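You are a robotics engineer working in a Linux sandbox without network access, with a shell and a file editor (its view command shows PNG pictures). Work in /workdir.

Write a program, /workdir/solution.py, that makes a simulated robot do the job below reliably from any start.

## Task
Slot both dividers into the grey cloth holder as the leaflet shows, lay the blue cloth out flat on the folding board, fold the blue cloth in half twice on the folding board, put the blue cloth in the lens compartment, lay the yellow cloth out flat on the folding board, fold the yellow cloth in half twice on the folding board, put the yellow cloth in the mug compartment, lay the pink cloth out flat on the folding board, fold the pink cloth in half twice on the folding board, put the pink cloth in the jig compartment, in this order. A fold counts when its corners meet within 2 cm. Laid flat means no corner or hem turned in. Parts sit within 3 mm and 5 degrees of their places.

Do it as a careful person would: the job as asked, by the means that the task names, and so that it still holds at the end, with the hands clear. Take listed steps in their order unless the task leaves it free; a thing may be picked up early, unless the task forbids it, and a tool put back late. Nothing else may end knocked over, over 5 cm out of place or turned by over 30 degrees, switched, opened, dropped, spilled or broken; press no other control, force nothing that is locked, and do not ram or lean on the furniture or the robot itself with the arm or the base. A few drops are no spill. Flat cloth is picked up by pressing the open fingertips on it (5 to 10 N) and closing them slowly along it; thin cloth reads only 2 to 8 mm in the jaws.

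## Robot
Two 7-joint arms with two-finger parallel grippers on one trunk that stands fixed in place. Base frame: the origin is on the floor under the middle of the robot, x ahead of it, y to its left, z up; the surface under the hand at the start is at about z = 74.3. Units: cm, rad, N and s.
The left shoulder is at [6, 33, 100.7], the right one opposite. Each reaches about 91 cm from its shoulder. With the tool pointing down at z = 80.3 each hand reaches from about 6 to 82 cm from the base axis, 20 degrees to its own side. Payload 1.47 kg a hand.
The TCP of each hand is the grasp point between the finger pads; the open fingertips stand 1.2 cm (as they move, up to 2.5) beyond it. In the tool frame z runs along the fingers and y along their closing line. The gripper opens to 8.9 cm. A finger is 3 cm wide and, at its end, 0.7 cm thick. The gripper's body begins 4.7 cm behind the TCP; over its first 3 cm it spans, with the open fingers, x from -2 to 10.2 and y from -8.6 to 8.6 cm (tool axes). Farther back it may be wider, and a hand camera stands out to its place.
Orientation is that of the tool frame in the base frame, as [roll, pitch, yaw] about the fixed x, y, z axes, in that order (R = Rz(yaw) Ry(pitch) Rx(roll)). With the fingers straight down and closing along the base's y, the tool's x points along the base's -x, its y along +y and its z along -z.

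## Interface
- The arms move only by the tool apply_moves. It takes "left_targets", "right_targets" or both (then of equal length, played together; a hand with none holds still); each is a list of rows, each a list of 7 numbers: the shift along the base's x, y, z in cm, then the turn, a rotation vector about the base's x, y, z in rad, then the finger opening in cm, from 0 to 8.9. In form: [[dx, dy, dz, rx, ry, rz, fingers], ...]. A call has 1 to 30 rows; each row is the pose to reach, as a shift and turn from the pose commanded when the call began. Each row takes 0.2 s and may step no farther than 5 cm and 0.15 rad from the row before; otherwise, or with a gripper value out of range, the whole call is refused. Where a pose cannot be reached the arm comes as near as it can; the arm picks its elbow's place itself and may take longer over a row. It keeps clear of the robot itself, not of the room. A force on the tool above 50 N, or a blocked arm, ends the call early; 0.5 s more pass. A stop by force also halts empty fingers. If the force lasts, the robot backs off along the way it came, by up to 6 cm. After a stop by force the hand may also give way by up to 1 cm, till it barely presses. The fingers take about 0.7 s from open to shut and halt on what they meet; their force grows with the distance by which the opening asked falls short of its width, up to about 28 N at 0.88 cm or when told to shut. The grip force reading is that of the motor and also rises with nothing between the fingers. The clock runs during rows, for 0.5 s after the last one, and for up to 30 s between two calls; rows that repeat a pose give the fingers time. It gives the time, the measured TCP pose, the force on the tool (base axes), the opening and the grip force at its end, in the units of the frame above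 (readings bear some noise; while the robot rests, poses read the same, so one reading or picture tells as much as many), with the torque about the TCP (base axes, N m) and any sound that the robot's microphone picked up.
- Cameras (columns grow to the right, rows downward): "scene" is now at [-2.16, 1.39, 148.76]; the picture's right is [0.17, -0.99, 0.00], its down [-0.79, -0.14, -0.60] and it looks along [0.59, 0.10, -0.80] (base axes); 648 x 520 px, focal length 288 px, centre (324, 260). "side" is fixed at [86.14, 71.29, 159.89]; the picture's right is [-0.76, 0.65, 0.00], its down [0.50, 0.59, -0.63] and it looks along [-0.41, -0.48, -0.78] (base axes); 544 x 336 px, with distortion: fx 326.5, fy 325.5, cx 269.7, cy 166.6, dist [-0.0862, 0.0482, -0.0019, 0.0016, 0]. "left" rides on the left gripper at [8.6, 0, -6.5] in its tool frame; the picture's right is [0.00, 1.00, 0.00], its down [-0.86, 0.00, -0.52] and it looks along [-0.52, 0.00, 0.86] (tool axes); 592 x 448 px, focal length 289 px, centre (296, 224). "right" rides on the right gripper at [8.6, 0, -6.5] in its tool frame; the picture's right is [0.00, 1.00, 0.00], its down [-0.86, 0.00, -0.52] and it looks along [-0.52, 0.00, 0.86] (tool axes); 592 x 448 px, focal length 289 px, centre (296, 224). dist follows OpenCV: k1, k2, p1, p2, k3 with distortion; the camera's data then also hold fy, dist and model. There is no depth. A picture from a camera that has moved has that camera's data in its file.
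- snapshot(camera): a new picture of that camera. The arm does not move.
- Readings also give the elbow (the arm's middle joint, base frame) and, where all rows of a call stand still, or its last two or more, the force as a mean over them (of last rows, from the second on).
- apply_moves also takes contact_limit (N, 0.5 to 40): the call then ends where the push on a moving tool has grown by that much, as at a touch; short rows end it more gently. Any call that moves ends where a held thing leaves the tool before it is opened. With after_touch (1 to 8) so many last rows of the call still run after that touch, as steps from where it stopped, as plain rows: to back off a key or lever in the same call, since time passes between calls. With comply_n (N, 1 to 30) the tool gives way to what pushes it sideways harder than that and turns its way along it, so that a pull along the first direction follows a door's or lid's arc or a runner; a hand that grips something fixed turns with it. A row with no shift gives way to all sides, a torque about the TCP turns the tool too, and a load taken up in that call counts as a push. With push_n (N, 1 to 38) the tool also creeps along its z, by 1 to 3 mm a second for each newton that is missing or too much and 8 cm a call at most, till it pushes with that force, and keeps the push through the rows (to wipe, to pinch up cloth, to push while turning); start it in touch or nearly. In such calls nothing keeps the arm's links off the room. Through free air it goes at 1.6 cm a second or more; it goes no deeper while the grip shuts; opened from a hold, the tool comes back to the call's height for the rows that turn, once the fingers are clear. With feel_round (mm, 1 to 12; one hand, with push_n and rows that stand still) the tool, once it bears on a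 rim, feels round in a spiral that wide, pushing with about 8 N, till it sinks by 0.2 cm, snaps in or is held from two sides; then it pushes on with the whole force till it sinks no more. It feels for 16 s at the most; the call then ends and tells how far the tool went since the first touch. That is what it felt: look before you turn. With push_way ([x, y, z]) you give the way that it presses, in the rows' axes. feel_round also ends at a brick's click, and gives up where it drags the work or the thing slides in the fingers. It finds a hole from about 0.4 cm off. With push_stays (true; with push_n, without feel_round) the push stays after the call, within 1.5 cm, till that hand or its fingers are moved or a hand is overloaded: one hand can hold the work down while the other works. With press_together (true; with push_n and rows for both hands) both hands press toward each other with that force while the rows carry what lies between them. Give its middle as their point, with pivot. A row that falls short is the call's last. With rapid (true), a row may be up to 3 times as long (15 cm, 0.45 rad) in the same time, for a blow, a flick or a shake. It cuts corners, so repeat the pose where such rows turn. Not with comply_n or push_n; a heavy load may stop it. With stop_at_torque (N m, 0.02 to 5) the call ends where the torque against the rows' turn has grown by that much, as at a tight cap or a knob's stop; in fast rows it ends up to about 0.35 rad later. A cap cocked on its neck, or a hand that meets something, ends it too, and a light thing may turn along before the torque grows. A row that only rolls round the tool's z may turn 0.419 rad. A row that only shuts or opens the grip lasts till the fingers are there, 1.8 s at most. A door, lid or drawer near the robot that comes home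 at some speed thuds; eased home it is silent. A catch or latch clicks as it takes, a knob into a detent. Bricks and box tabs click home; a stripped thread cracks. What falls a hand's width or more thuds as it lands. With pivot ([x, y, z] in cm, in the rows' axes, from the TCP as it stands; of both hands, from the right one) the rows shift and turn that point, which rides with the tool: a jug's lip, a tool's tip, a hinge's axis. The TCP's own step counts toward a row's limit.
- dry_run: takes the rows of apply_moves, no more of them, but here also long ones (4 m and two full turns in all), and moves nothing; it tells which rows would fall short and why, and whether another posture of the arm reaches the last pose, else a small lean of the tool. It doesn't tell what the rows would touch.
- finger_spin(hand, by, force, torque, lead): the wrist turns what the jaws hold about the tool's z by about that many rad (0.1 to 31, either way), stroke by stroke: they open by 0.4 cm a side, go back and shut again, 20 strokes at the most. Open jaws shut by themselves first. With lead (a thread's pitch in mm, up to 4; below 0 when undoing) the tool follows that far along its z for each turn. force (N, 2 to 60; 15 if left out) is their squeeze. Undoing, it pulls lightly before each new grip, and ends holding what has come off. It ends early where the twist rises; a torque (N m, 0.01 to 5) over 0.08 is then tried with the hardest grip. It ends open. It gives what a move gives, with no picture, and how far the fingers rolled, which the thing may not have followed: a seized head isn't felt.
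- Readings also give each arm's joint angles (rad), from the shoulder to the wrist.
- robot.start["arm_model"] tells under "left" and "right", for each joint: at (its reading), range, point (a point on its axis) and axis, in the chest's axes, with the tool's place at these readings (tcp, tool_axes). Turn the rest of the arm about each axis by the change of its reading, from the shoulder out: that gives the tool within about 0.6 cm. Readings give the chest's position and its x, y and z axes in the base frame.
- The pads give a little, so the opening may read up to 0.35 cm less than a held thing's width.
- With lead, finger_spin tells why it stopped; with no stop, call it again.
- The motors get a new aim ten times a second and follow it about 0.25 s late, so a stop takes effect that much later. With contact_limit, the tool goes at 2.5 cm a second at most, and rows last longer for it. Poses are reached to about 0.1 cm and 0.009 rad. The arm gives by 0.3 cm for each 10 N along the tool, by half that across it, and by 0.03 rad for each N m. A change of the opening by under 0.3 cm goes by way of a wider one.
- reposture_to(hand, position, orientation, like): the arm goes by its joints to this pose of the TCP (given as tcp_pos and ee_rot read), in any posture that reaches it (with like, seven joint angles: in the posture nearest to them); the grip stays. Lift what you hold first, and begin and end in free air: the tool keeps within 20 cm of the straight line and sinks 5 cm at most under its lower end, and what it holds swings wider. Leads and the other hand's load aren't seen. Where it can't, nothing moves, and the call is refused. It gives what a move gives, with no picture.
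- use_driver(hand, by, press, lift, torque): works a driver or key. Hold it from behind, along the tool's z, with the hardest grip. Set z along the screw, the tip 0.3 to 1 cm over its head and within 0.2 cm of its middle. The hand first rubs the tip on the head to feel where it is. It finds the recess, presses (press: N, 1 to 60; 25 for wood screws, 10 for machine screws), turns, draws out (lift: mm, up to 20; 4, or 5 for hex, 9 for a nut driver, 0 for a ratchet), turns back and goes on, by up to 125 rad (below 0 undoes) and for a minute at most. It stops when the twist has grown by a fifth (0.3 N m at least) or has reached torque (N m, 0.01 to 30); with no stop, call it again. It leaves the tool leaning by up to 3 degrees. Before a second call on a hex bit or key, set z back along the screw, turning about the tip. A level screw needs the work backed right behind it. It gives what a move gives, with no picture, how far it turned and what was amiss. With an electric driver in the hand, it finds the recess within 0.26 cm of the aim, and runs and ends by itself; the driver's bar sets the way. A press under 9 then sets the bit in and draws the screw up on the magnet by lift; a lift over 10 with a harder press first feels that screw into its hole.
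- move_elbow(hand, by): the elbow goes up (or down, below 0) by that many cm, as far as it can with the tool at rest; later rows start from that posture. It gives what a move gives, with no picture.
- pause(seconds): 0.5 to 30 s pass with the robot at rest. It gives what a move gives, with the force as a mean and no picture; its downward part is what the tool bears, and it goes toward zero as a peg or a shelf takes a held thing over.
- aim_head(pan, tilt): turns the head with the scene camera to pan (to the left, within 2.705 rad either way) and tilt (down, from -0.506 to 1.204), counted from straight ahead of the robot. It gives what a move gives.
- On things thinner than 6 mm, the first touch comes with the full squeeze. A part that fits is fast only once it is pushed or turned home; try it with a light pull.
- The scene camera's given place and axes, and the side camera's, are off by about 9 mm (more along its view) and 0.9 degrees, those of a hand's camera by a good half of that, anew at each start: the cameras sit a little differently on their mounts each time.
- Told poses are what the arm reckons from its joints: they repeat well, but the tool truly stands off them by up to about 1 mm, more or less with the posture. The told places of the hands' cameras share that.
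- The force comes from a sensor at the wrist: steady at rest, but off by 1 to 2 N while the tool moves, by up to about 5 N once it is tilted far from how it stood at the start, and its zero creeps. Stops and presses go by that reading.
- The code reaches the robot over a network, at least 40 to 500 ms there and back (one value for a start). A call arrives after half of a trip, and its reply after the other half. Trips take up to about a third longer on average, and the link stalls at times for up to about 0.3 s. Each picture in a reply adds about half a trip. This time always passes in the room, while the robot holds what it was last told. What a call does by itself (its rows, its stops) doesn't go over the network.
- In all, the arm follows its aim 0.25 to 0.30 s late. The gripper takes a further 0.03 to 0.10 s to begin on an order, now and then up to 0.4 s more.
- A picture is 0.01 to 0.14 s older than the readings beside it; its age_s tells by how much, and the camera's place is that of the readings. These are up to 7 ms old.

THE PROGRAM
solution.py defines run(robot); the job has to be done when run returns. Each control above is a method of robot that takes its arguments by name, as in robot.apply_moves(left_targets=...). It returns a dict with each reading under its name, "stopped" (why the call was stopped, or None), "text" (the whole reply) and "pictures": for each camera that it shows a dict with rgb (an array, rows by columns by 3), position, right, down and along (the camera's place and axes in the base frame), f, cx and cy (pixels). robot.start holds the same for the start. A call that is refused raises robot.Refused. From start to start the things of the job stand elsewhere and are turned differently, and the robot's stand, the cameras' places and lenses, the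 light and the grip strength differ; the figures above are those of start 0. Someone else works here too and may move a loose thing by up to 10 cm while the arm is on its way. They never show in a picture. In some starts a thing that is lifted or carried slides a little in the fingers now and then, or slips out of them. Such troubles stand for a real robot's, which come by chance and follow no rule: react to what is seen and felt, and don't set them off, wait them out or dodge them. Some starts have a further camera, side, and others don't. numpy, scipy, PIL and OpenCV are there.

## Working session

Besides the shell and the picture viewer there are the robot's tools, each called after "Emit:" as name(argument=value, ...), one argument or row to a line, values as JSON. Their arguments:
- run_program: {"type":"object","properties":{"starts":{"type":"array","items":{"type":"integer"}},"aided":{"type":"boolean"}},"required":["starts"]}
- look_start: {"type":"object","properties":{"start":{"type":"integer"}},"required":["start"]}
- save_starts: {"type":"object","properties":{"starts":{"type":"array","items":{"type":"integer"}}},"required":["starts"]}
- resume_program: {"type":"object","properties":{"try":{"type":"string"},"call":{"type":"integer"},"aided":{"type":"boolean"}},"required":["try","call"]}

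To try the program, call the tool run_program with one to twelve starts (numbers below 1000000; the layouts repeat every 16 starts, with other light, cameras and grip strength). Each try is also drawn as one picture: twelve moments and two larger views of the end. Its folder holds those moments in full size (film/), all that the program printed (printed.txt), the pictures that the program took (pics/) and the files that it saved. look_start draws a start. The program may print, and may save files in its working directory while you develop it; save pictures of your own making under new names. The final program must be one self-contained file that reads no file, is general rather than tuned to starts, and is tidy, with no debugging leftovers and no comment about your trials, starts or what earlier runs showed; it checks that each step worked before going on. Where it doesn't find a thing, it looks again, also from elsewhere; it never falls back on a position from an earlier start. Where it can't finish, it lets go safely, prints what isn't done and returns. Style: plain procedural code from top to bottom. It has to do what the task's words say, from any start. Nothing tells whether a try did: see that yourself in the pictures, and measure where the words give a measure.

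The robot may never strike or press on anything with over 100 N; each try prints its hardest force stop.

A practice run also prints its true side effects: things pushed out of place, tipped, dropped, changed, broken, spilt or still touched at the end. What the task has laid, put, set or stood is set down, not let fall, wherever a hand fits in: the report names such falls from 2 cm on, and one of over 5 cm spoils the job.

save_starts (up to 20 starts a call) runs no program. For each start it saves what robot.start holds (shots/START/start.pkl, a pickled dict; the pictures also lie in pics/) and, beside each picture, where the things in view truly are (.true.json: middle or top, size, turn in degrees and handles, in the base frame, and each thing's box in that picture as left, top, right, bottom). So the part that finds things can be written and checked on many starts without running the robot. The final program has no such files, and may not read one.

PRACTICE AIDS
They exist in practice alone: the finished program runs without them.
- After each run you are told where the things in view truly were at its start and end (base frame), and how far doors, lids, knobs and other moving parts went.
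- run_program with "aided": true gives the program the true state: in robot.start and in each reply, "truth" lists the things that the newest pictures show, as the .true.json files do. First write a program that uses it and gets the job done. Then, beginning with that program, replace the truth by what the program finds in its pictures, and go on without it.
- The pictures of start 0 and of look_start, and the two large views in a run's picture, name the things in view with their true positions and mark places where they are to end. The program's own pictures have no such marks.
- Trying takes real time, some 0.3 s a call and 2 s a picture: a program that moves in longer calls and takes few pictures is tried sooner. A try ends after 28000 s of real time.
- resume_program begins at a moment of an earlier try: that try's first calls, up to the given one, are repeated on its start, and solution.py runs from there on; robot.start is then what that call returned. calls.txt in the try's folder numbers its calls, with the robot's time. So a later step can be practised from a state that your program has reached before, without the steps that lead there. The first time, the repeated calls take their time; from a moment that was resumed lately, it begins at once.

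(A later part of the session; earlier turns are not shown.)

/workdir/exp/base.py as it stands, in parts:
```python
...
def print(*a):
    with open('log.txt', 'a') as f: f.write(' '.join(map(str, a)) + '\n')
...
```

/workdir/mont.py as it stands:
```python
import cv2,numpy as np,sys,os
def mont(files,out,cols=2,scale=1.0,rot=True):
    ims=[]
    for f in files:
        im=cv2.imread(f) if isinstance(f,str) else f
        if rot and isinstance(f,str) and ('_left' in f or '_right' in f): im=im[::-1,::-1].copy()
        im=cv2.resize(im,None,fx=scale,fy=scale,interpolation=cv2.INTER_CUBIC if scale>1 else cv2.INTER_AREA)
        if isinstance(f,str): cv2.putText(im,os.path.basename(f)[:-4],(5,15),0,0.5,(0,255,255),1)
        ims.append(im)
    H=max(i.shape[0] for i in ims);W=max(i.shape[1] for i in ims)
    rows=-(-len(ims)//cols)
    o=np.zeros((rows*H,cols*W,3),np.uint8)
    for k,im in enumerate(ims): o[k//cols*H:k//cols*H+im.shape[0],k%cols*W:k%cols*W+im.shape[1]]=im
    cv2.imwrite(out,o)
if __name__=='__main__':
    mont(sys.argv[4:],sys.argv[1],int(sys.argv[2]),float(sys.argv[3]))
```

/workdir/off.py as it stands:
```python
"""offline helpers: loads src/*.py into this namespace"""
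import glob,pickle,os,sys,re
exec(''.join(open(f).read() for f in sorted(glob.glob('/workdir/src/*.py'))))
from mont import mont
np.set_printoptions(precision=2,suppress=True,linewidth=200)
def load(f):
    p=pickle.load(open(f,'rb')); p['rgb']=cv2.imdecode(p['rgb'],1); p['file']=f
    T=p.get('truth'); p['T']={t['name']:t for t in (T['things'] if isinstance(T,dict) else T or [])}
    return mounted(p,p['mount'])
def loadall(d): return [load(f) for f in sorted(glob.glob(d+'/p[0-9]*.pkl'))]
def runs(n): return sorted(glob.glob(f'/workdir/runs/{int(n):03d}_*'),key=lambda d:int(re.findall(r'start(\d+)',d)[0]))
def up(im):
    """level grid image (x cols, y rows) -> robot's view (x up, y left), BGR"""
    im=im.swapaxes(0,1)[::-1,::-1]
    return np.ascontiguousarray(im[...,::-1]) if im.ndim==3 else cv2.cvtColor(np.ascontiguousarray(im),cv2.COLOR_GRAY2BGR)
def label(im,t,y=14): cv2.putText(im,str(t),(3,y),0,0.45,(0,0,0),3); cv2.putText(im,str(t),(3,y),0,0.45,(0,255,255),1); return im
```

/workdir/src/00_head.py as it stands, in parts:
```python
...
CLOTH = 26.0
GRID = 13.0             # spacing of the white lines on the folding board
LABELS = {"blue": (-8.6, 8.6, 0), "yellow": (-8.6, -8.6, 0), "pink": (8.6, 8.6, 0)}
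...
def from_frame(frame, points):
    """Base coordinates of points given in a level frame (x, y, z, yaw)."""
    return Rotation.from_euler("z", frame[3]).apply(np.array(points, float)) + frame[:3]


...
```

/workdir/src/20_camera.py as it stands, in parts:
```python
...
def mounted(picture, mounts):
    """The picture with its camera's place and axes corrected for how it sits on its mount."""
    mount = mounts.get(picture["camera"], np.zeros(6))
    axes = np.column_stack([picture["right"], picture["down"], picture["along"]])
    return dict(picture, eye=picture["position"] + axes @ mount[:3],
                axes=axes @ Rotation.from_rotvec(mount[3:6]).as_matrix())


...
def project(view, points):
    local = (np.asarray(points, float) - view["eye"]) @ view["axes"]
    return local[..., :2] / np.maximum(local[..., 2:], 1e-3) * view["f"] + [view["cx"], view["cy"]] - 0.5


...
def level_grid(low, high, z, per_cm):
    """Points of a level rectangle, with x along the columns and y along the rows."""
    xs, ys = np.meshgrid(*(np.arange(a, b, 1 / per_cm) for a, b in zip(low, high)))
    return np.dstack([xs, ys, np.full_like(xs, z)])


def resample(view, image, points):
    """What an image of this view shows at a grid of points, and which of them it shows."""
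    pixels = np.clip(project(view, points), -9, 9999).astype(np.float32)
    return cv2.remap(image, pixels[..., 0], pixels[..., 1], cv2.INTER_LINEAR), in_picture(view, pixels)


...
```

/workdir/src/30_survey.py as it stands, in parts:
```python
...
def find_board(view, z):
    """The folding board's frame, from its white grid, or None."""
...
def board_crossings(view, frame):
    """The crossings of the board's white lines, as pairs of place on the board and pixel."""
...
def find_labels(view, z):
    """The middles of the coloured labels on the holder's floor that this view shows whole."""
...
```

```bash
cd /workdir && cat src/30_survey.py exp/dbg.py exp/e4.py t_cal.py
```

```text
# ---------------------------------------------------------------- board and holder

def thin_lines(view):
    """Per pixel, how much brighter it is than a dark, grey ground close around it."""
    grey = cv2.GaussianBlur(view["rgb"].astype(np.float32).mean(axis=2), (0, 0), 0.7)
    ground = cv2.morphologyEx(grey, cv2.MORPH_OPEN, np.ones((7, 7)))
    return (grey - ground) / (ground + 10)


def find_board(view, z):
    """The folding board's frame, from its white grid, or None."""
    points = level_grid((5, -90), (100, 90), z, 4)
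    lines, _ = resample(view, thin_lines(view), points)
    lines = cv2.GaussianBlur(np.minimum(lines, 0.12), (0, 0), 1.2)[::2, ::2]
    patch = level_grid((-20, -20), (20.1, 20.1), 0, 2)
    best, frame = 0.3, None
    for yaw in np.radians(np.arange(-44, 46, 2)):
        local = np.abs(into_frame(np.array([0, 0, 0, yaw]), patch.reshape(-1, 3))[:, :2])
        off = np.minimum(local, np.abs(local - GRID)).min(axis=1)
        inside = local.max(axis=1) < GRID + 1
        pattern = np.exp(-(off / 0.6) ** 2) * inside
        pattern = (pattern - pattern[inside].mean()) * inside
        pattern = (pattern / pattern[pattern > 0].sum() / 0.04).reshape(patch.shape[:2])
        _, score, _, (i, j) = cv2.minMaxLoc(cv2.filter2D(lines, -1, pattern, borderType=cv2.BORDER_CONSTANT))
        if score > best:
            best, frame = score, np.append(points[2 * j, 2 * i], yaw)
    view["score"] = best
    return frame


def board_crossings(view, frame):
    """The crossings of the board's white lines, as pairs of place on the board and pixel."""
    lines = thin_lines(view)
    across = np.arange(-0.9, 0.91, 0.03)
    along = np.concatenate([np.arange(-11.5, -1, 0.1), np.arange(1.1, 11.55, 0.1)])
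    fitted = {}
    for axis, place in itertools.product((0, 1), (-GRID, 0, GRID)):
        local = np.zeros((len(along), len(across), 3))
        local[..., axis], local[..., 1 - axis] = np.meshgrid(place + across, along)
        strip, seen = resample(view, lines, from_frame(frame, local.reshape(-1, 3)).reshape(local.shape))
        strip = gaussian_filter1d(strip.reshape(-1, 7, len(across)).mean(axis=1), 2, axis=1)
        good = seen.reshape(len(strip), -1).all(axis=1) & (strip.max(axis=1) - np.median(strip, axis=1) > 0.06)
        weight = np.maximum(strip - 0.6 * strip.max(axis=1, keepdims=True), 0) + 1e-9
        found, at = weight @ across / weight.sum(axis=1), along.reshape(-1, 7).mean(axis=1)
        for slack in (0.4, 0.15, 0.06, 0.06):
            if good.sum() < 17:
                break
            line = np.polyfit(at[good], found[good], 1)
            good &= np.abs(np.polyval(line, at) - found) < slack
        else:
            fitted[axis, place] = line + [0, place]
    pairs = []
    for x, y in itertools.product((-GRID, 0, GRID), repeat=2):
        if (0, x) in fitted and (1, y) in fitted:
            (a, b), (c, d) = fitted[0, x], fitted[1, y]
            crossing = np.append(np.linalg.solve([[1, -a], [-c, 1]], [b, d]), 0)
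            pairs.append(((x, y, 0), project(view, from_frame(frame, crossing))))
    return pairs


def find_labels(view, z):
    """The middles of the coloured labels on the holder's floor that this view shows whole."""
    found = {}
    for colour in LABELS:
        for outline in patches(colourfulness(view, colour) > (0.42 if colour == "yellow" else 0.3), 60):
            if not in_picture(view, outline).all():
                continue
            hull = cv2.convexHull(on_level(view, outline, z)[:, :2].astype(np.float32))
            short, long = sorted(cv2.minAreaRect(hull)[1])
            view.setdefault("dims", []).append((colour, round(short, 2), round(long, 2), round(cv2.contourArea(hull) / short / long, 2)))
            if 2.7 < short < 4.4 and 8.2 < long < 10.4 and cv2.contourArea(hull) > 0.85 * short * long:
                found[colour] = np.append(middle_of(hull), z)
    return found


def holder_frame(labels):
    """The holder's frame from two or three of its labels, or None if they do not fit it."""
    if len(labels) < 2:
        return None
    seen = np.array(list(labels.values()))
    own = np.array([LABELS[colour] for colour in labels])
    a, b = (own - own.mean(axis=0)) @ [1, 1j, 0], (seen - seen.mean(axis=0)) @ [1, 1j, 0]
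    frame = np.array([0, 0, 0, np.angle(np.vdot(a, b))])
    frame[:3] = (seen - from_frame(frame, own)).mean(axis=0)
    return frame if np.abs(seen - from_frame(frame, own)).max() < 1.0 else None


def calibrate(job, sightings):
    """Fit both hand cameras' mounts and the frames of board and holder to all sightings."""
    def unpack(x):
        mounts = {"left": x[:6], "right": x[6:12]}
        return mounts, {"board": np.insert(x[12:15], 2, job["board"][2]), "holder": x[15:19]}

    def misfit(x):
        mounts, frames = unpack(x)
        errors = [x[:12] / np.tile([0.6, 0.6, 0.6, 0.012, 0.012, 0.012], 2) * 0.3]
        for picture, thing, pairs in sightings:
            own, pixels = map(np.array, zip(*pairs))
            errors.append((project(mounted(picture, mounts), from_frame(frames[thing], own)) - pixels).ravel())
        return np.concatenate(errors)

    first = np.concatenate([np.zeros(12), job["board"][[0, 1, 3]], job["holder"]])
    fit = least_squares(misfit, first, loss="soft_l1", x_scale="jac")
    job["mount"], frames = unpack(fit.x)
    job.update(frames)
    return np.median(np.abs(fit.fun[12:]))


import time, pickle, builtins
def log(*a):
    with open("log.txt", "a") as f: f.write(" ".join(map(str, a)) + "\n")
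def rnd(a, n=2): return np.round(np.asarray(a, float), n).tolist()
DBG = {"n": 0, "truth": None, "calls": 0}
_send = send
def send(job, rows, **options):
    import inspect
    t = time.time()
    r = _send(job, rows, **options)
    DBG["truth"] = r.get("truth") or DBG["truth"]; DBG["calls"] += 1
    who = ">".join([f.function for f in inspect.stack(0)[1:5] if f.function not in ("move", "<module>", "_run_code", "_run_module_as_main")][:2][::-1])
    s = f"  #{DBG['calls']} [{who}] t={r['time']}"
    for h in rows:
        s += f" | {h[0]} {rnd(job['pose'][h][:6])} F={r[h+'_wrist_force']} o={r[h+'_opening']} g={r[h+'_grasp_force']}"
        if DBG.get("joints"): s += f" T={r[h+'_ft_torque']} j={rnd(r[h+'_joint angles'])}"
    extra = [l[:170] for l in r["text"].split("\n") if not l.startswith(("time", "left_", "right_", "chest", "head pan", "left joints", "right joints"))]
    extra = ["TOUCH" if "changed by as much as was asked" in e else "!! " + e for e in extra]
    log(s, *extra)
    return r
_photo = photo
def photo(job, camera):
    r = job["robot"].snapshot(camera=camera); DBG["calls"] += 1
    p = dict(r["pictures"][camera], camera=camera)
    DBG["truth"] = r.get("truth") or DBG["truth"]
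    DBG["n"] += 1
    p["id"] = DBG["n"]
    d = dict(p, truth=r.get("truth"), mount={h: m.copy() for h, m in job["mount"].items()}, pose={h: q.copy() for h, q in job["pose"].items()}, tag=DBG.get("tag"),
             known={k: job[k] for k in ("board", "holder", "shoulder", "tint") if k in job})
    d["rgb"] = cv2.imencode(".png", p["rgb"])[1]
    pickle.dump(d, open(f"p{DBG['n']:03d}.pkl", "wb"))
    log(f"  #{DBG['calls']} photo p{DBG['n']:03d} {camera} {DBG.get('tag')}")
    return p
def truth(name):
    T = DBG["truth"]
    for t in (T["things"] if isinstance(T, dict) else T or []):
        if t["name"] == name: return t
def show(name):
    t = truth(name)
    log("   TRUTH", name, None if t is None else {k: t[k] for k in t if k not in ("name", "box", "size")})
def run(robot):
    job = connect(robot); DBG["truth"] = robot.start["truth"]; DBG["joints"] = 1
    b = np.array(truth("folding board")["top"]); H = b + [2.5, -37, 0.1]
    cl = {c: np.array(truth(c + " cloth")["centre"]) for c in ("blue", "yellow", "pink")}
    park = {h: pose(b[:2] + [-5, 32 * SIDE[h]], 102, SIDE[h] * 1.0, opening=WIDE) for h in HANDS}
    move(job, park)
    DBG["tag"] = "park"; photo(job, "scene")
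    def see(h, t, height, dyaw, tag, yaw=None):
        q = viewing_pose(job, h, t, height, azimuth(job, h, t) + dyaw if yaw is None else yaw)
        move(job, {h: q}); DBG["tag"] = tag; photo(job, h)
    for d, ht in ((-1.5, 34), (0, 38), (1.5, 30)): see("right", b, ht, d, "board")
    see("right", b + [19, 0, 3], 34, 0, "dividers")
    for d, ht in ((1.5, 36), (0, 40), (-1.5, 34)): see("right", H, ht, d, "holder")
    move(job, {"right": park["right"]})
    for d, ht in ((1.5, 34), (0, 38), (-1.5, 30)): see("left", b, ht, d, "board")
    for c in cl:
        see("left", cl[c], 34, 0, c)
    move(job, {"left": park["left"]})
    for dx in (13, -13):
        for z in (100, 80):
            move(job, {h: within_reach(job, h, pose(b[:2] + [dx, 12 * SIDE[h]], z, SIDE[h] * 1.57, opening=4)) for h in HANDS})
    DBG["tag"] = "near"; photo(job, "scene")
from off import *
import json,time
sc=[]
for f in sorted(glob.glob('shots/*/start.pkl'))[::2]:
    s=pickle.load(open(f,'rb')); T={t['name']:t for t in json.load(open(f[:-9]+'pics/000_scene.true.json'))['things']}
    b=np.array(T['folding board']['top']); o=f.split('/')[1]
    for c in ('scene','left','right'):
        v=mounted(dict(s['pictures'][c],camera=c),{})
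        B=find_board(v,74.3); H=holder_frame(find_labels(v,74.4))
        o+=f" | {v['score']:.2f} {'-' if B is None else round(np.linalg.norm(B[:3]-b),1)} {'-' if H is None else round(np.linalg.norm(H[:3]-b-[2.5,-37,0]),1)}"
    print(o)
for d in runs(9):
    P=loadall(d); b=np.array(P[0]['T']['folding board']['top']); S=[]; job={}
    for p in P:
        if p['tag']=='board':
            job['board']=B=find_board(p,74.3); S.append((p,'board',board_crossings(p,B)))
        if p['tag']=='holder':
            L=find_labels(p,74.4); job['holder']=holder_frame(L); S.append((p,'holder',[(LABELS[c],project(p,L[c])) for c in L])); dims=[x for x in p['dims'] if 2<x[1]<5]
    e=calibrate(job,S)
    print(d[-7:],[len(s[2]) for s in S],round(e,2),(job['board']-[*b,0])*[1,1,1,17],(job['holder']-[*b+[2.5,-37,0.1],0])*[1,1,1,17],dims[:3])
    pickle.dump(job,open(d+'/job.pkl','wb'))
```

View /workdir/start0/pics/000_scene.png

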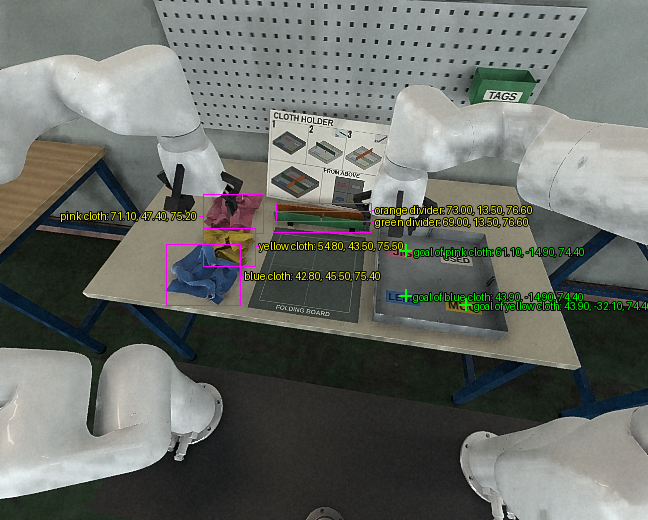

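```bash
cd /workdir && cat > t1.py <<'E'
from off import *
d=runs(9)[0]
P=loadall(d)
ims=[label(np.ascontiguousarray(p['rgb'][::-1,::-1,::-1]),f"{p['id']} {p['tag']} {p['camera']}") for p in P if p['camera']!='scene']
mont(ims[:12],'view/a.png',4,0.8)
for k,t in P[0]['T'].items(): print(k,{a:b for a,b in t.items() if a not in('name','box')})
E
python3 t1.py
```

```text
green divider {'centre': [69.0, 13.5, 76.6], 'size': [33.8, 0.4, 4.5], 'yaw': -90.0, 'tilt': 0, 'foot_top_z': [74.4, 78.9]}
orange divider {'centre': [73.0, 13.5, 76.6], 'size': [33.8, 0.4, 4.5], 'yaw': -90.0, 'tilt': 0, 'foot_top_z': [74.4, 78.9]}
blue cloth {'centre': [42.8, 45.5, 75.4], 'corners': [[33.3, 38.0, 74.4], [47.3, 36.5, 75.2], [54.5, 53.0, 74.2], [35.3, 55.5, 74.1]], 'top_z': 80.4, 'own_corners': [[47.9, 37.5, 75.8], [54.5, 53.0, 74.2], [35.3, 55.5, 74.1], [33.3, 38.0, 74.4]], 'lies_open': 0.47}
folding board {'top': [50.0, 13.5, 74.3], 'size': [32.0, 32.0], 'yaw': 90.0}
lens compartment {'top': [43.9, -14.9, 74.4], 'size': [16.6, 16.6], 'yaw': 90.0}
yellow cloth {'centre': [54.8, 43.5, 75.5], 'corners': [[49.6, 49.2, 74.1], [49.5, 34.4, 74.1], [59.9, 35.5, 76.7], [60.0, 52.2, 74.8]], 'top_z': 78.5, 'own_corners': [[49.5, 34.4, 74.1], [58.7, 34.6, 74.1], [60.0, 50.8, 74.1], [49.6, 49.2, 74.1]], 'lies_open': 0.31}
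mug compartment {'top': [43.9, -32.1, 74.4], 'size': [16.6, 16.6], 'yaw': 90.0}
pink cloth {'centre': [71.1, 47.4, 75.2], 'corners': [[64.4, 56.0, 74.1], [61.1, 38.3, 74.1], [81.6, 38.5, 74.7], [78.9, 58.6, 74.1]], 'top_z': 78.1, 'own_corners': [[81.6, 38.5, 74.7], [78.9, 58.6, 74.1], [64.4, 56.0, 74.1], [61.1, 38.3, 74.1]], 'lies_open': 0.51}
jig compartment {'top': [61.1, -14.9, 74.4], 'size': [16.6, 16.6], 'yaw': 90.0}
```

View /workdir/view/a.png

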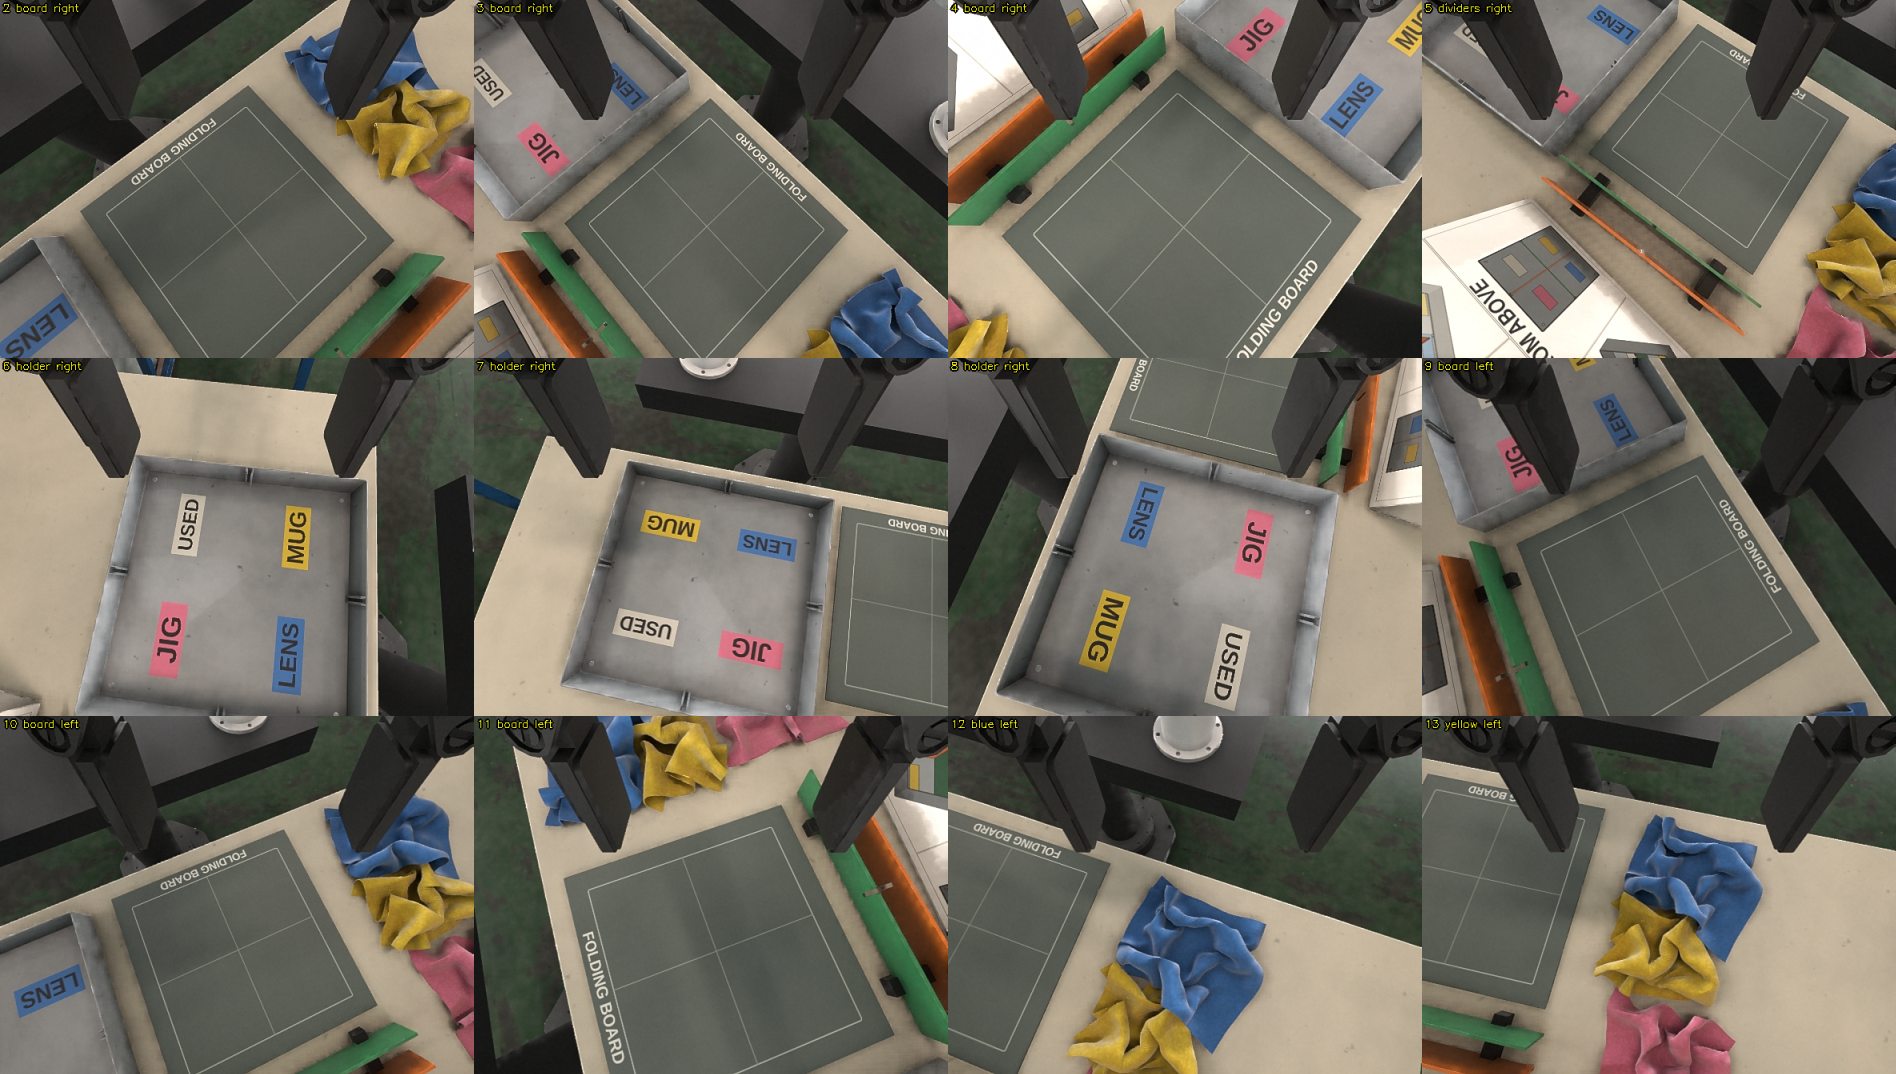

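```bash
cd /workdir && cat > t_cal2.py <<'E'
from off import *
for d in runs(9):
    P=loadall(d); b=np.array(P[0]['T']['folding board']['top']); S=[]; job={}
    B=np.append(b,0); H=np.append(b+[2.5,-37,0.1],0)
    for p in P:
        if p['tag']=='board':
            S.append((p,'board',board_crossings(p,find_board(p,74.3))))
        if p['tag']=='holder':
            L=find_labels(p,74.4); S.append((p,'holder',[(LABELS[c],project(p,L[c])) for c in L]))
    def mis(x):
        m={'left':x[:6],'right':x[6:12]}
        e=[x[:12]/np.tile([.6]*3+[.012]*3,2)*0.1]
        for p,th,pairs in S:
            own,px=map(np.array,zip(*pairs))
            if th=='board': w=from_frame(B+[x[16],x[17],0,0],own*[x[12],x[13],1])
            else: w=from_frame(H+[x[18],x[19],0,0],own*[x[14],x[15],1])
            v=mounted(p,m); v['f']=v['f']*(1+x[20+(p['camera']=='right')])
            e.append((project(v,w)-px).ravel())
        e.append(x[20:22]*FW)
        return np.concatenate(e)
    for FW in (1e4,1):
        x0=np.zeros(22); x0[12:16]=1
        f=least_squares(mis,x0,loss='soft_l1',x_scale='jac'); x=f.x
        print(d[-7:],round(np.median(abs(f.fun[12:])),2),x[12:14]*13,x[14:16]*8.6,x[16:20],x[20:]*100,x[6:9],x[9:12]*57.3,round(P[1]['f'],1))
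E
python3 t_cal2.py
```

```text
_start0 0.31 [13.36 13.35] [8.69 8.69] [ 0.03 -0.13  0.03 -0.05] [ 0. -0.] [-0.18 -0.22 -0.02] [ 0.2  -0.29  0.25] 289.3
_start0 0.29 [13.2  13.19] [8.59 8.59] [ 0.02 -0.13  0.02 -0.06] [3.24 0.74] [-0.18 -0.34  0.12] [ 0.13 -0.29  0.25] 289.3
_start1 0.38 [13.25 13.24] [8.63 8.62] [ 0.04 -0.07  0.06 -0.18] [-0.  0.] [ 0.02 -0.44  0.26] [-0.31 -0.15  0.12] 289.3
_start1 0.35 [13.19 13.19] [8.57 8.58] [ 0.04 -0.06  0.04 -0.18] [-1.4   1.99] [ 0.03 -0.5  -0.22] [-0.35 -0.15  0.12] 289.3
_start2 0.41 [13.13 13.14] [8.57 8.56] [ 0.03 -0.01  0.01  0.06] [ 0. -0.] [ 0.01  0.19 -0.54] [ 0.49 -0.14  0.54] 289.3
_start2 0.31 [13.   13.01] [8.5 8.5] [ 0.02 -0.01  0.    0.05] [ 3.41 -0.89] [0.01 0.06 0.04] [ 0.39 -0.12  0.53] 289.3
_start5 0.25 [13.24 13.23] [8.6 8.6] [-0.09 -0.13  0.01 -0.02] [-0.  0.] [-0.26  0.16 -0.49] [-0.57  0.57  0.29] 289.3
_start5 0.27 [13.4  13.39] [8.7 8.7] [-0.08 -0.12  0.01 -0.02] [-1.75  0.07] [-0.26  0.29 -0.91] [-0.49  0.56  0.29] 289.3
_start7 0.47 [13.25 13.29] [8.69 8.72] [ 0.05  0.06 -0.15 -0.02] [ 0. -0.] [ 0.24 -0.14 -0.56] [ 0.07 -0.26 -0.23] 289.3
_start7 0.45 [13.44 13.48] [8.83 8.85] [ 0.06  0.06 -0.14 -0.01] [-0.79 -3.43] [ 0.26 -0.09  0.08] [ 0.01 -0.27 -0.24] 289.3
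_start8 0.19 [13.22 13.2 ] [8.57 8.58] [-0.12 -0.06 -0.06  0.01] [-0.  0.] [ 0.01  0.74 -0.37] [0.12 0.37 0.67] 289.3
_start8 0.15 [13.5  13.48] [8.75 8.76] [-0.1  -0.05 -0.05  0.01] [-2.93 -1.01] [ 0.05  0.99 -0.72] [0.26 0.32 0.64] 289.3
start10 0.15 [13.27 13.27] [8.64 8.64] [-0.02 -0.06  0.02 -0.03] [0. 0.] [-0.25 -0.12 -0.23] [-0.2   0.5   0.35] 289.3
start10 0.14 [13.17 13.17] [8.57 8.57] [-0.03 -0.05  0.02 -0.03] [0.7  0.76] [-0.26 -0.21 -0.23] [-0.25  0.5   0.35] 289.3
start11 0.31 [13.28 13.28] [8.64 8.65] [-0.1  -0.12 -0.14 -0.08] [0. 0.] [-0.08  0.27  0.49] [-0.32 -0.28 -0.56] 289.3
start11 0.3 [13.17 13.17] [8.56 8.58] [-0.1  -0.12 -0.14 -0.08] [0.67 0.84] [-0.08  0.18  0.5 ] [-0.37 -0.28 -0.56] 289.3
start13 0.13 [13.23 13.22] [8.61 8.61] [-0.09  0.04 -0.09  0.03] [-0. -0.] [-0.03  0.34 -0.51] [-0.13  0.48 -0.31] 289.3
start13 0.12 [13.27 13.26] [8.65 8.64] [-0.09  0.04 -0.09  0.03] [-0.27 -0.78] [-0.02  0.37 -0.37] [-0.13  0.46 -0.32] 289.3
start14 0.1 [13.23 13.22] [8.6  8.59] [-0.09  0.03  0.03 -0.04] [-0.  0.] [ 0.16  1.01 -0.61] [ 0.17 -0.28  0.22] 289.3
start14 0.1 [13.19 13.19] [8.57 8.57] [-0.09  0.03  0.02 -0.04] [-0.02  0.83] [ 0.16  0.99 -0.79] [ 0.18 -0.28  0.22] 289.3
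start15 0.22 [13.16 13.16] [8.57 8.58] [-0.02  0.02 -0.03  0.04] [ 0. -0.] [-0.08  0.62 -0.39] [ 0.27 -0.52  0.3 ] 289.3
start15 0.2 [13.28 13.27] [8.65 8.66] [-0.02  0.02 -0.02  0.04] [-0.46 -1.42] [-0.08  0.69 -0.22] [ 0.3  -0.52  0.3 ] 289.3
start68 0.27 [13.19 13.19] [8.59 8.56] [-0.03  0.04  0.07  0.14] [-0. -0.] [-0.51 -0.39  0.06] [-0.18 -0.36  0.01] 289.3
start68 0.26 [13.29 13.29] [8.66 8.63] [-0.02  0.04  0.07  0.14] [-0.65 -1.11] [-0.51 -0.33  0.17] [-0.18 -0.36  0.01] 289.3
```

```bash
cd /workdir && sed -i 's/^GRID = 13.0 /GRID = 13.23/' src/00_head.py && cat > t_cal2.py <<'E'
from off import *
for d in runs(9):
    P=loadall(d); b=np.array(P[0]['T']['folding board']['top']); S=[]; job={}
    B=np.append(b,0); H=np.append(b+[2.5,-37,0.1],0)
    for p in P:
        if p['tag']=='board':
            S.append((p,'board',board_crossings(p,find_board(p,74.3))))
        if p['tag']=='holder':
            L=find_labels(p,74.4); S.append((p,'holder',[(LABELS[c],project(p,L[c])) for c in L]))
    def mis(x,split=False):
        m={'left':x[:6],'right':x[6:12]}
        e=[x[:12]/np.tile([.6]*3+[.012]*3,2)*0.1]
        for p,th,pairs in S:
            own,px=map(np.array,zip(*pairs))
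            if th=='board': w=from_frame(B+[x[12],x[13],0,0],own)
            else: w=from_frame(H+[x[14],x[15],0,0],own)
            v=mounted(p,m); k=16+4*(p['camera']=='right')
            u=(project(v,w)-[v['cx'],v['cy']])/v['f']; u=u*(1+x[k]+x[k+1]*(u**2).sum(1,keepdims=True))+x[k+2:k+4]
            e.append((u*v['f']+[v['cx'],v['cy']]-px).ravel())
        if split: return e[1:]
        e.append(x[16:]*np.tile(W,2))
        return np.concatenate(e)
    o=[]
    for W in ([1e4]*4,[1e4,1,1e4,1e4],[1e4,1e4,1,1],[1]*4):
        f=least_squares(mis,np.zeros(24),loss='soft_l1',x_scale='jac'); o.append(round(np.sqrt(np.mean(f.fun[12:-8]**2)),2))
        if len(o)==1: x=f.x
    print(d[-7:],o,[p.get('age_s') for p in P[1:4]])
    print('    ',[tuple(np.round(e.reshape(-1,2).mean(0),1).tolist()) for e in mis(x,True)])
print(P[1].keys())
E
python3 t_cal2.py; head -12 runs/009_start7/log.txt | cut -c1-200;  head -12 runs/009_start14/log.txt | cut -c1-200
```

```text
_start0 [np.float64(0.43), np.float64(0.42), np.float64(0.38), np.float64(0.35)] [0.12, 0.125, 0.107]
     [(-0.1, -0.5), (0.5, 0.4), (0.1, 0.3), (-0.3, 0.1), (-0.1, -0.0), (-0.3, 0.0), (-0.5, -0.5), (-0.1, 0.5), (0.6, -0.0)]
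_start1 [np.float64(0.61), np.float64(0.59), np.float64(0.52), np.float64(0.51)] [0.109, 0.096, 0.09]
     [(0.7, 0.3), (-0.8, 0.2), (-0.2, -0.6), (0.1, -0.3), (0.4, 0.2), (-0.0, -0.0), (1.2, -0.3), (0.2, -0.2), (-0.8, 0.4)]
_start2 [np.float64(0.53), np.float64(0.5), np.float64(0.48), np.float64(0.46)] [0.019, 0.02, 0.021]
     [(-0.4, -0.6), (0.5, 0.0), (0.5, 0.6), (-0.2, 0.2), (-0.2, 0.1), (-0.5, 0.0), (-0.9, -0.2), (0.4, 0.5), (0.3, -0.2)]
_start5 [np.float64(0.41), np.float64(0.4), np.float64(0.38), np.float64(0.38)] [0.035, 0.053, 0.051]
     [(0.6, -0.5), (0.0, 0.6), (-0.5, 0.1), (-0.2, -0.0), (-0.0, -0.3), (0.1, -0.1), (0.1, -0.6), (-0.2, 0.2), (0.1, 0.5)]
_start7 [np.float64(0.92), np.float64(0.91), np.float64(0.86), np.float64(0.85)] [0.116, 0.118, 0.132]
     [(-2.5, 0.6), (0.3, -1.1), (1.2, -0.1), (-0.1, 0.0), (0.5, 0.4), (-0.5, 0.5), (-0.5, 1.0), (0.7, -0.3), (-0.1, -0.4)]
_start8 [np.float64(0.29), np.float64(0.26), np.float64(0.22), np.float64(0.22)] [0.026, 0.021, 0.02]
     [(0.6, 0.0), (-0.2, 0.1), (-0.3, 0.0), (-0.2, -0.0), (0.0, -0.3), (0.1, -0.0), (0.2, -0.2), (-0.3, -0.2), (0.0, 0.4)]
start10 [np.float64(0.23), np.float64(0.23), np.float64(0.2), np.float64(0.2)] [0.046, 0.042, 0.034]
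     [(-0.1, 0.3), (-0.1, -0.2), (0.2, -0.2), (0.1, 0.1), (0.2, 0.2), (-0.1, 0.2), (0.2, 0.4), (0.1, -0.2), (-0.2, -0.2)]
start11 [np.float64(0.86), np.float64(0.83), np.float64(0.71), np.float64(0.7)] [0.02, 0.037, 0.034]
     [(-0.2, 0.5), (-0.1, -0.2), (0.3, -0.5), (0.0, 0.2), (0.2, -0.0), (-0.0, 0.4), (0.9, 2.0), (0.3, -0.7), (-1.2, -0.5)]
start13 [np.float64(0.21), np.float64(0.21), np.float64(0.21), np.float64(0.2)] [0.046, 0.037, 0.042]
     [(-0.3, 0.2), (0.2, -0.1), (0.2, -0.0), (-0.0, -0.1), (0.1, 0.0), (-0.0, -0.0), (-0.1, 0.3), (-0.0, -0.1), (0.2, -0.2)]
start14 [np.float64(0.16), np.float64(0.15), np.float64(0.15), np.float64(0.14)] [0.033, 0.056, 0.031]
     [(0.1, -0.3), (-0.2, 0.2), (-0.1, 0.0), (0.3, 0.1), (-0.1, 0.1), (0.2, 0.0), (0.0, -0.2), (-0.1, 0.1), (0.0, 0.1)]
start15 [np.float64(0.29), np.float64(0.28), np.float64(0.26), np.float64(0.25)] [0.04, 0.038, 0.033]
     [(-0.4, -0.0), (0.2, -0.4), (0.2, 0.2), (-0.0, 0.2), (0.0, -0.0), (-0.1, 0.2), (-0.5, 0.3), (0.2, -0.0), (0.3, -0.2)]
start68 [np.float64(0.47), np.float64(0.47), np.float64(0.43), np.float64(0.43)] [0.019, 0.029, 0.033]
     [(0.3, -0.9), (0.1, 0.2), (-0.3, 0.4), (-0.0, 0.2), (-0.3, -0.1), (0.1, 0.0), (-0.4, -0.7), (-0.1, 0.3), (0.5, 0.4)]
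dict_keys(['position', 'right', 'down', 'along', 'f', 'cx', 'cy', 'age_s', 'rgb', 'camera', 'id', 'truth', 'mount', 'pose', 'tag', 'known', 'file', 'T', 'eye', 'axes', 'score'])
  #1 [run] t=3.9 | l [37.44, 24.07, 105.02, -1.07, -0.0, -0.0] F=[-0.4, -0.2, 0.2] o=8.88 g=0.0 T=[0.02, -0.07, 0.01] j=[0.4, -0.52, -0.09, 2.21, -0.04, 1.45, -0.74] | r [41.46, -25.42, 101.85, 1.07, 
  #2 [run] t=7.8 | l [39.98, 30.47, 101.92, 1.0, -0.01, -0.0] F=[-0.2, 0.1, 0.3] o=8.88 g=0.0 T=[-0.02, -0.04, 0.01] j=[-0.08, -0.47, 0.12, 2.26, 0.06, 1.35, 1.01] | r [40.04, -33.51, 102.0, -1.0, 0.0
  #3 photo p001 scene park
  #4 [run>see] t=10.7 | r [41.43, 2.39, 97.07, -0.82, 0.22, -0.24] F=[0.5, 0.2, 0.3] o=8.88 g=0.1 T=[-0.01, 0.08, -0.02] j=[0.67, 0.14, 0.29, 1.82, -0.38, 1.29, 1.91]
  #5 photo p002 right board
  #6 [run>see] t=14.4 | r [40.9, -4.84, 101.03, 0.68, 0.26, 0.21] F=[-0.5, 0.3, -0.3] o=8.88 g=0.0 T=[-0.03, -0.08, -0.03] j=[0.68, -0.38, 0.0, 2.33, 0.0, 0.85, -0.0]
  #7 photo p003 right board
  #8 [run>see] t=18.0 | r [48.04, -5.83, 93.07, 2.19, -0.19, 0.27] F=[0.0, 0.1, 0.0] o=8.88 g=0.0 T=[-0.02, 0.01, 0.01] j=[0.68, 0.17, -0.28, 1.9, 0.4, 1.19, -1.96]
  #9 photo p004 right board
  #10 [run>see] t=21.8 | r [59.37, -4.01, 99.98, 0.49, 0.28, 0.16] F=[-0.4, 0.1, -0.3] o=8.88 g=0.0 T=[-0.02, -0.07, -0.02] j=[0.93, 0.19, -0.47, 1.78, 0.12, 0.87, -0.07]
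  #11 photo p005 right dividers
  #12 [run>see] t=24.9 | r [46.44, -43.58, 99.19, 1.37, 0.07, 0.32] F=[0.3, 0.3, 0.3] o=8.88 g=0.0 T=[-0.05, 0.05, 0.01] j=[0.75, -0.35, -1.06, 2.09, 0.02, 1.25, -1.66]
  #1 [run] t=3.9 | l [45.69, 37.47, 101.27, -1.07, 0.0, 0.0] F=[-0.1, 0.1, 0.1] o=8.87 g=0.1 T=[-0.02, -0.01, -0.01] j=[0.67, -0.36, -0.67, 2.11, -0.23, 1.32, -0.98] | r [41.71, -15.29, 104.54, 1.08, 
  #2 [run] t=8.1 | l [45.06, 40.47, 101.93, 1.0, 0.01, -0.0] F=[0.0, -0.3, 0.0] o=8.87 g=0.1 T=[0.05, 0.0, 0.01] j=[0.3, -0.31, -0.42, 2.11, -0.13, 1.31, 0.93] | r [45.06, -23.48, 101.98, -1.0, -0.0, 
  #3 photo p001 scene park
  #4 [run>see] t=11.9 | r [46.16, 11.91, 97.18, -0.74, 0.25, -0.22] F=[-0.5, 0.0, 0.0] o=8.87 g=0.1 T=[0.01, -0.07, 0.02] j=[0.62, 0.54, 0.52, 1.31, -0.58, 1.47, 1.92]
  #5 photo p002 right board
  #6 [run>see] t=16.6 | r [46.12, 5.05, 100.89, 0.76, 0.24, 0.22] F=[0.3, -0.3, -0.5] o=8.87 g=0.0 T=[0.04, 0.01, 0.01] j=[0.07, -0.02, 0.68, 1.98, 0.02, 0.85, -0.01]
  #7 photo p003 right board
  #8 [run>see] t=20.5 | r [53.3, 4.5, 93.11, 2.26, -0.2, 0.26] F=[0.6, 0.2, 0.1] o=8.87 g=0.1 T=[-0.03, 0.06, 0.02] j=[-0.01, 0.62, 0.76, 1.43, -0.09, 1.24, -1.57]
  #9 photo p004 right board
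  #10 [run>see] t=24.5 | r [64.65, 5.54, 99.99, 0.58, 0.27, 0.18] F=[0.0, -0.2, -0.2] o=8.87 g=0.1 T=[0.02, -0.02, 0.0] j=[0.35, 0.54, 0.33, 1.27, -0.2, 1.03, 0.1]
  #11 photo p005 right dividers
  #12 [run>see] t=27.9 | r [52.64, -33.7, 99.19, 1.6, -0.0, 0.34] F=[0.8, -0.1, -0.2] o=8.87 g=0.0 T=[0.01, 0.08, 0.03] j=[-0.36, 0.0, 0.18, 1.92, 0.34, 1.31, -1.89]
```

```bash
cd /workdir && cat > t1.py <<'E'
from off import *
ims=[]
for d in runs(9):
    job=pickle.load(open(d+'/job.pkl','rb'))
    p=mounted(load(d+'/p005.pkl'),job['mount']); b=np.array(p['T']['folding board']['top'])
    g=level_grid(b[:2]+[10,-26],b[:2]+[42,26],74,9)
    im=up(resample(p,p['rgb'],g)[0])
    for x in range(10,42,5): cv2.putText(im,str(x),(0,int((42-x)*9)),0,0.35,(0,0,255),1); cv2.line(im,(0,int((42-x)*9)),(25,int((42-x)*9)),(0,0,255))
    ims.append(label(im,'      '+d[-7:]))
mont(ims,'view/a.png',3,1)
E
python3 t1.py
```

```text
(no output)
```

View /workdir/view/a.png

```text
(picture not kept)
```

```bash
cd /workdir && cat > t1.py <<'E'
from off import *
ims=[]
for d in [runs(9)[i] for i in (0,8,9)]:
    job=pickle.load(open(d+'/job.pkl','rb'))
    for n in (6,7,8):
        p=mounted(load(d+f'/p00{n}.pkl'),job['mount']); b=np.array(load(d+'/p001.pkl')['T']['folding board']['top']); H=np.append(b+[2.5,-37,0.1],0)
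        for s in ((17,0),(0,17),(-17,0),(0,-17)):
            c=project(p,from_frame(H,[*s,2.5]))
            im=cv2.getRectSubPix(p['rgb'],(50,50),tuple(map(float,c)))[...,::-1]
            ims.append(cv2.resize(im,None,fx=4,fy=4,interpolation=cv2.INTER_CUBIC))
mont(ims[:24],'view/a.png',8,1)
s=pickle.load(open('shots/0/start.pkl','rb')); print(s['arm_model']['right'])
E
python3 t1.py
```

```text
{'at': [0.53337, 0.01868, 0.06632, 1.87239, -0.0014, 1.25018, -2.54172], 'range': [[-3.05433, 3.05433], [-2.02458, 2.05949], [-3.05433, 3.05433], [-0.05236, 3.15905], [-3.05433, 3.05433], [-1.65806, 3.10669], [-3.05433, 3.05433]], 'point': [[6.0, -33.0, 0.0], [6.0, -33.0, 0.0], [6.47, -32.72, 29.29], [10.81, -29.76, 29.2], [39.65, -10.03, 25.77], [39.65, -10.03, 25.77], [45.93, -5.73, 16.07]], 'axis': [[0.0, 0.0, 1.0], [-0.5085, 0.8611, 0.0], [0.0161, 0.0095, 0.9998], [-0.5644, 0.8255, 0.0012], [0.7833, 0.536, -0.3148], [-0.5648, 0.8252, -0.0001], [0.0004, 0.0001, -1.0]], 'slides': [False, False, False, False, False, False, False], 'tcp': [45.93, -5.73, 1.09], 'tool_axes': [[-1.0, -0.0003, -0.0004], [-0.0003, 1.0, 0.0001], [0.0004, 0.0001, -1.0]]}
```

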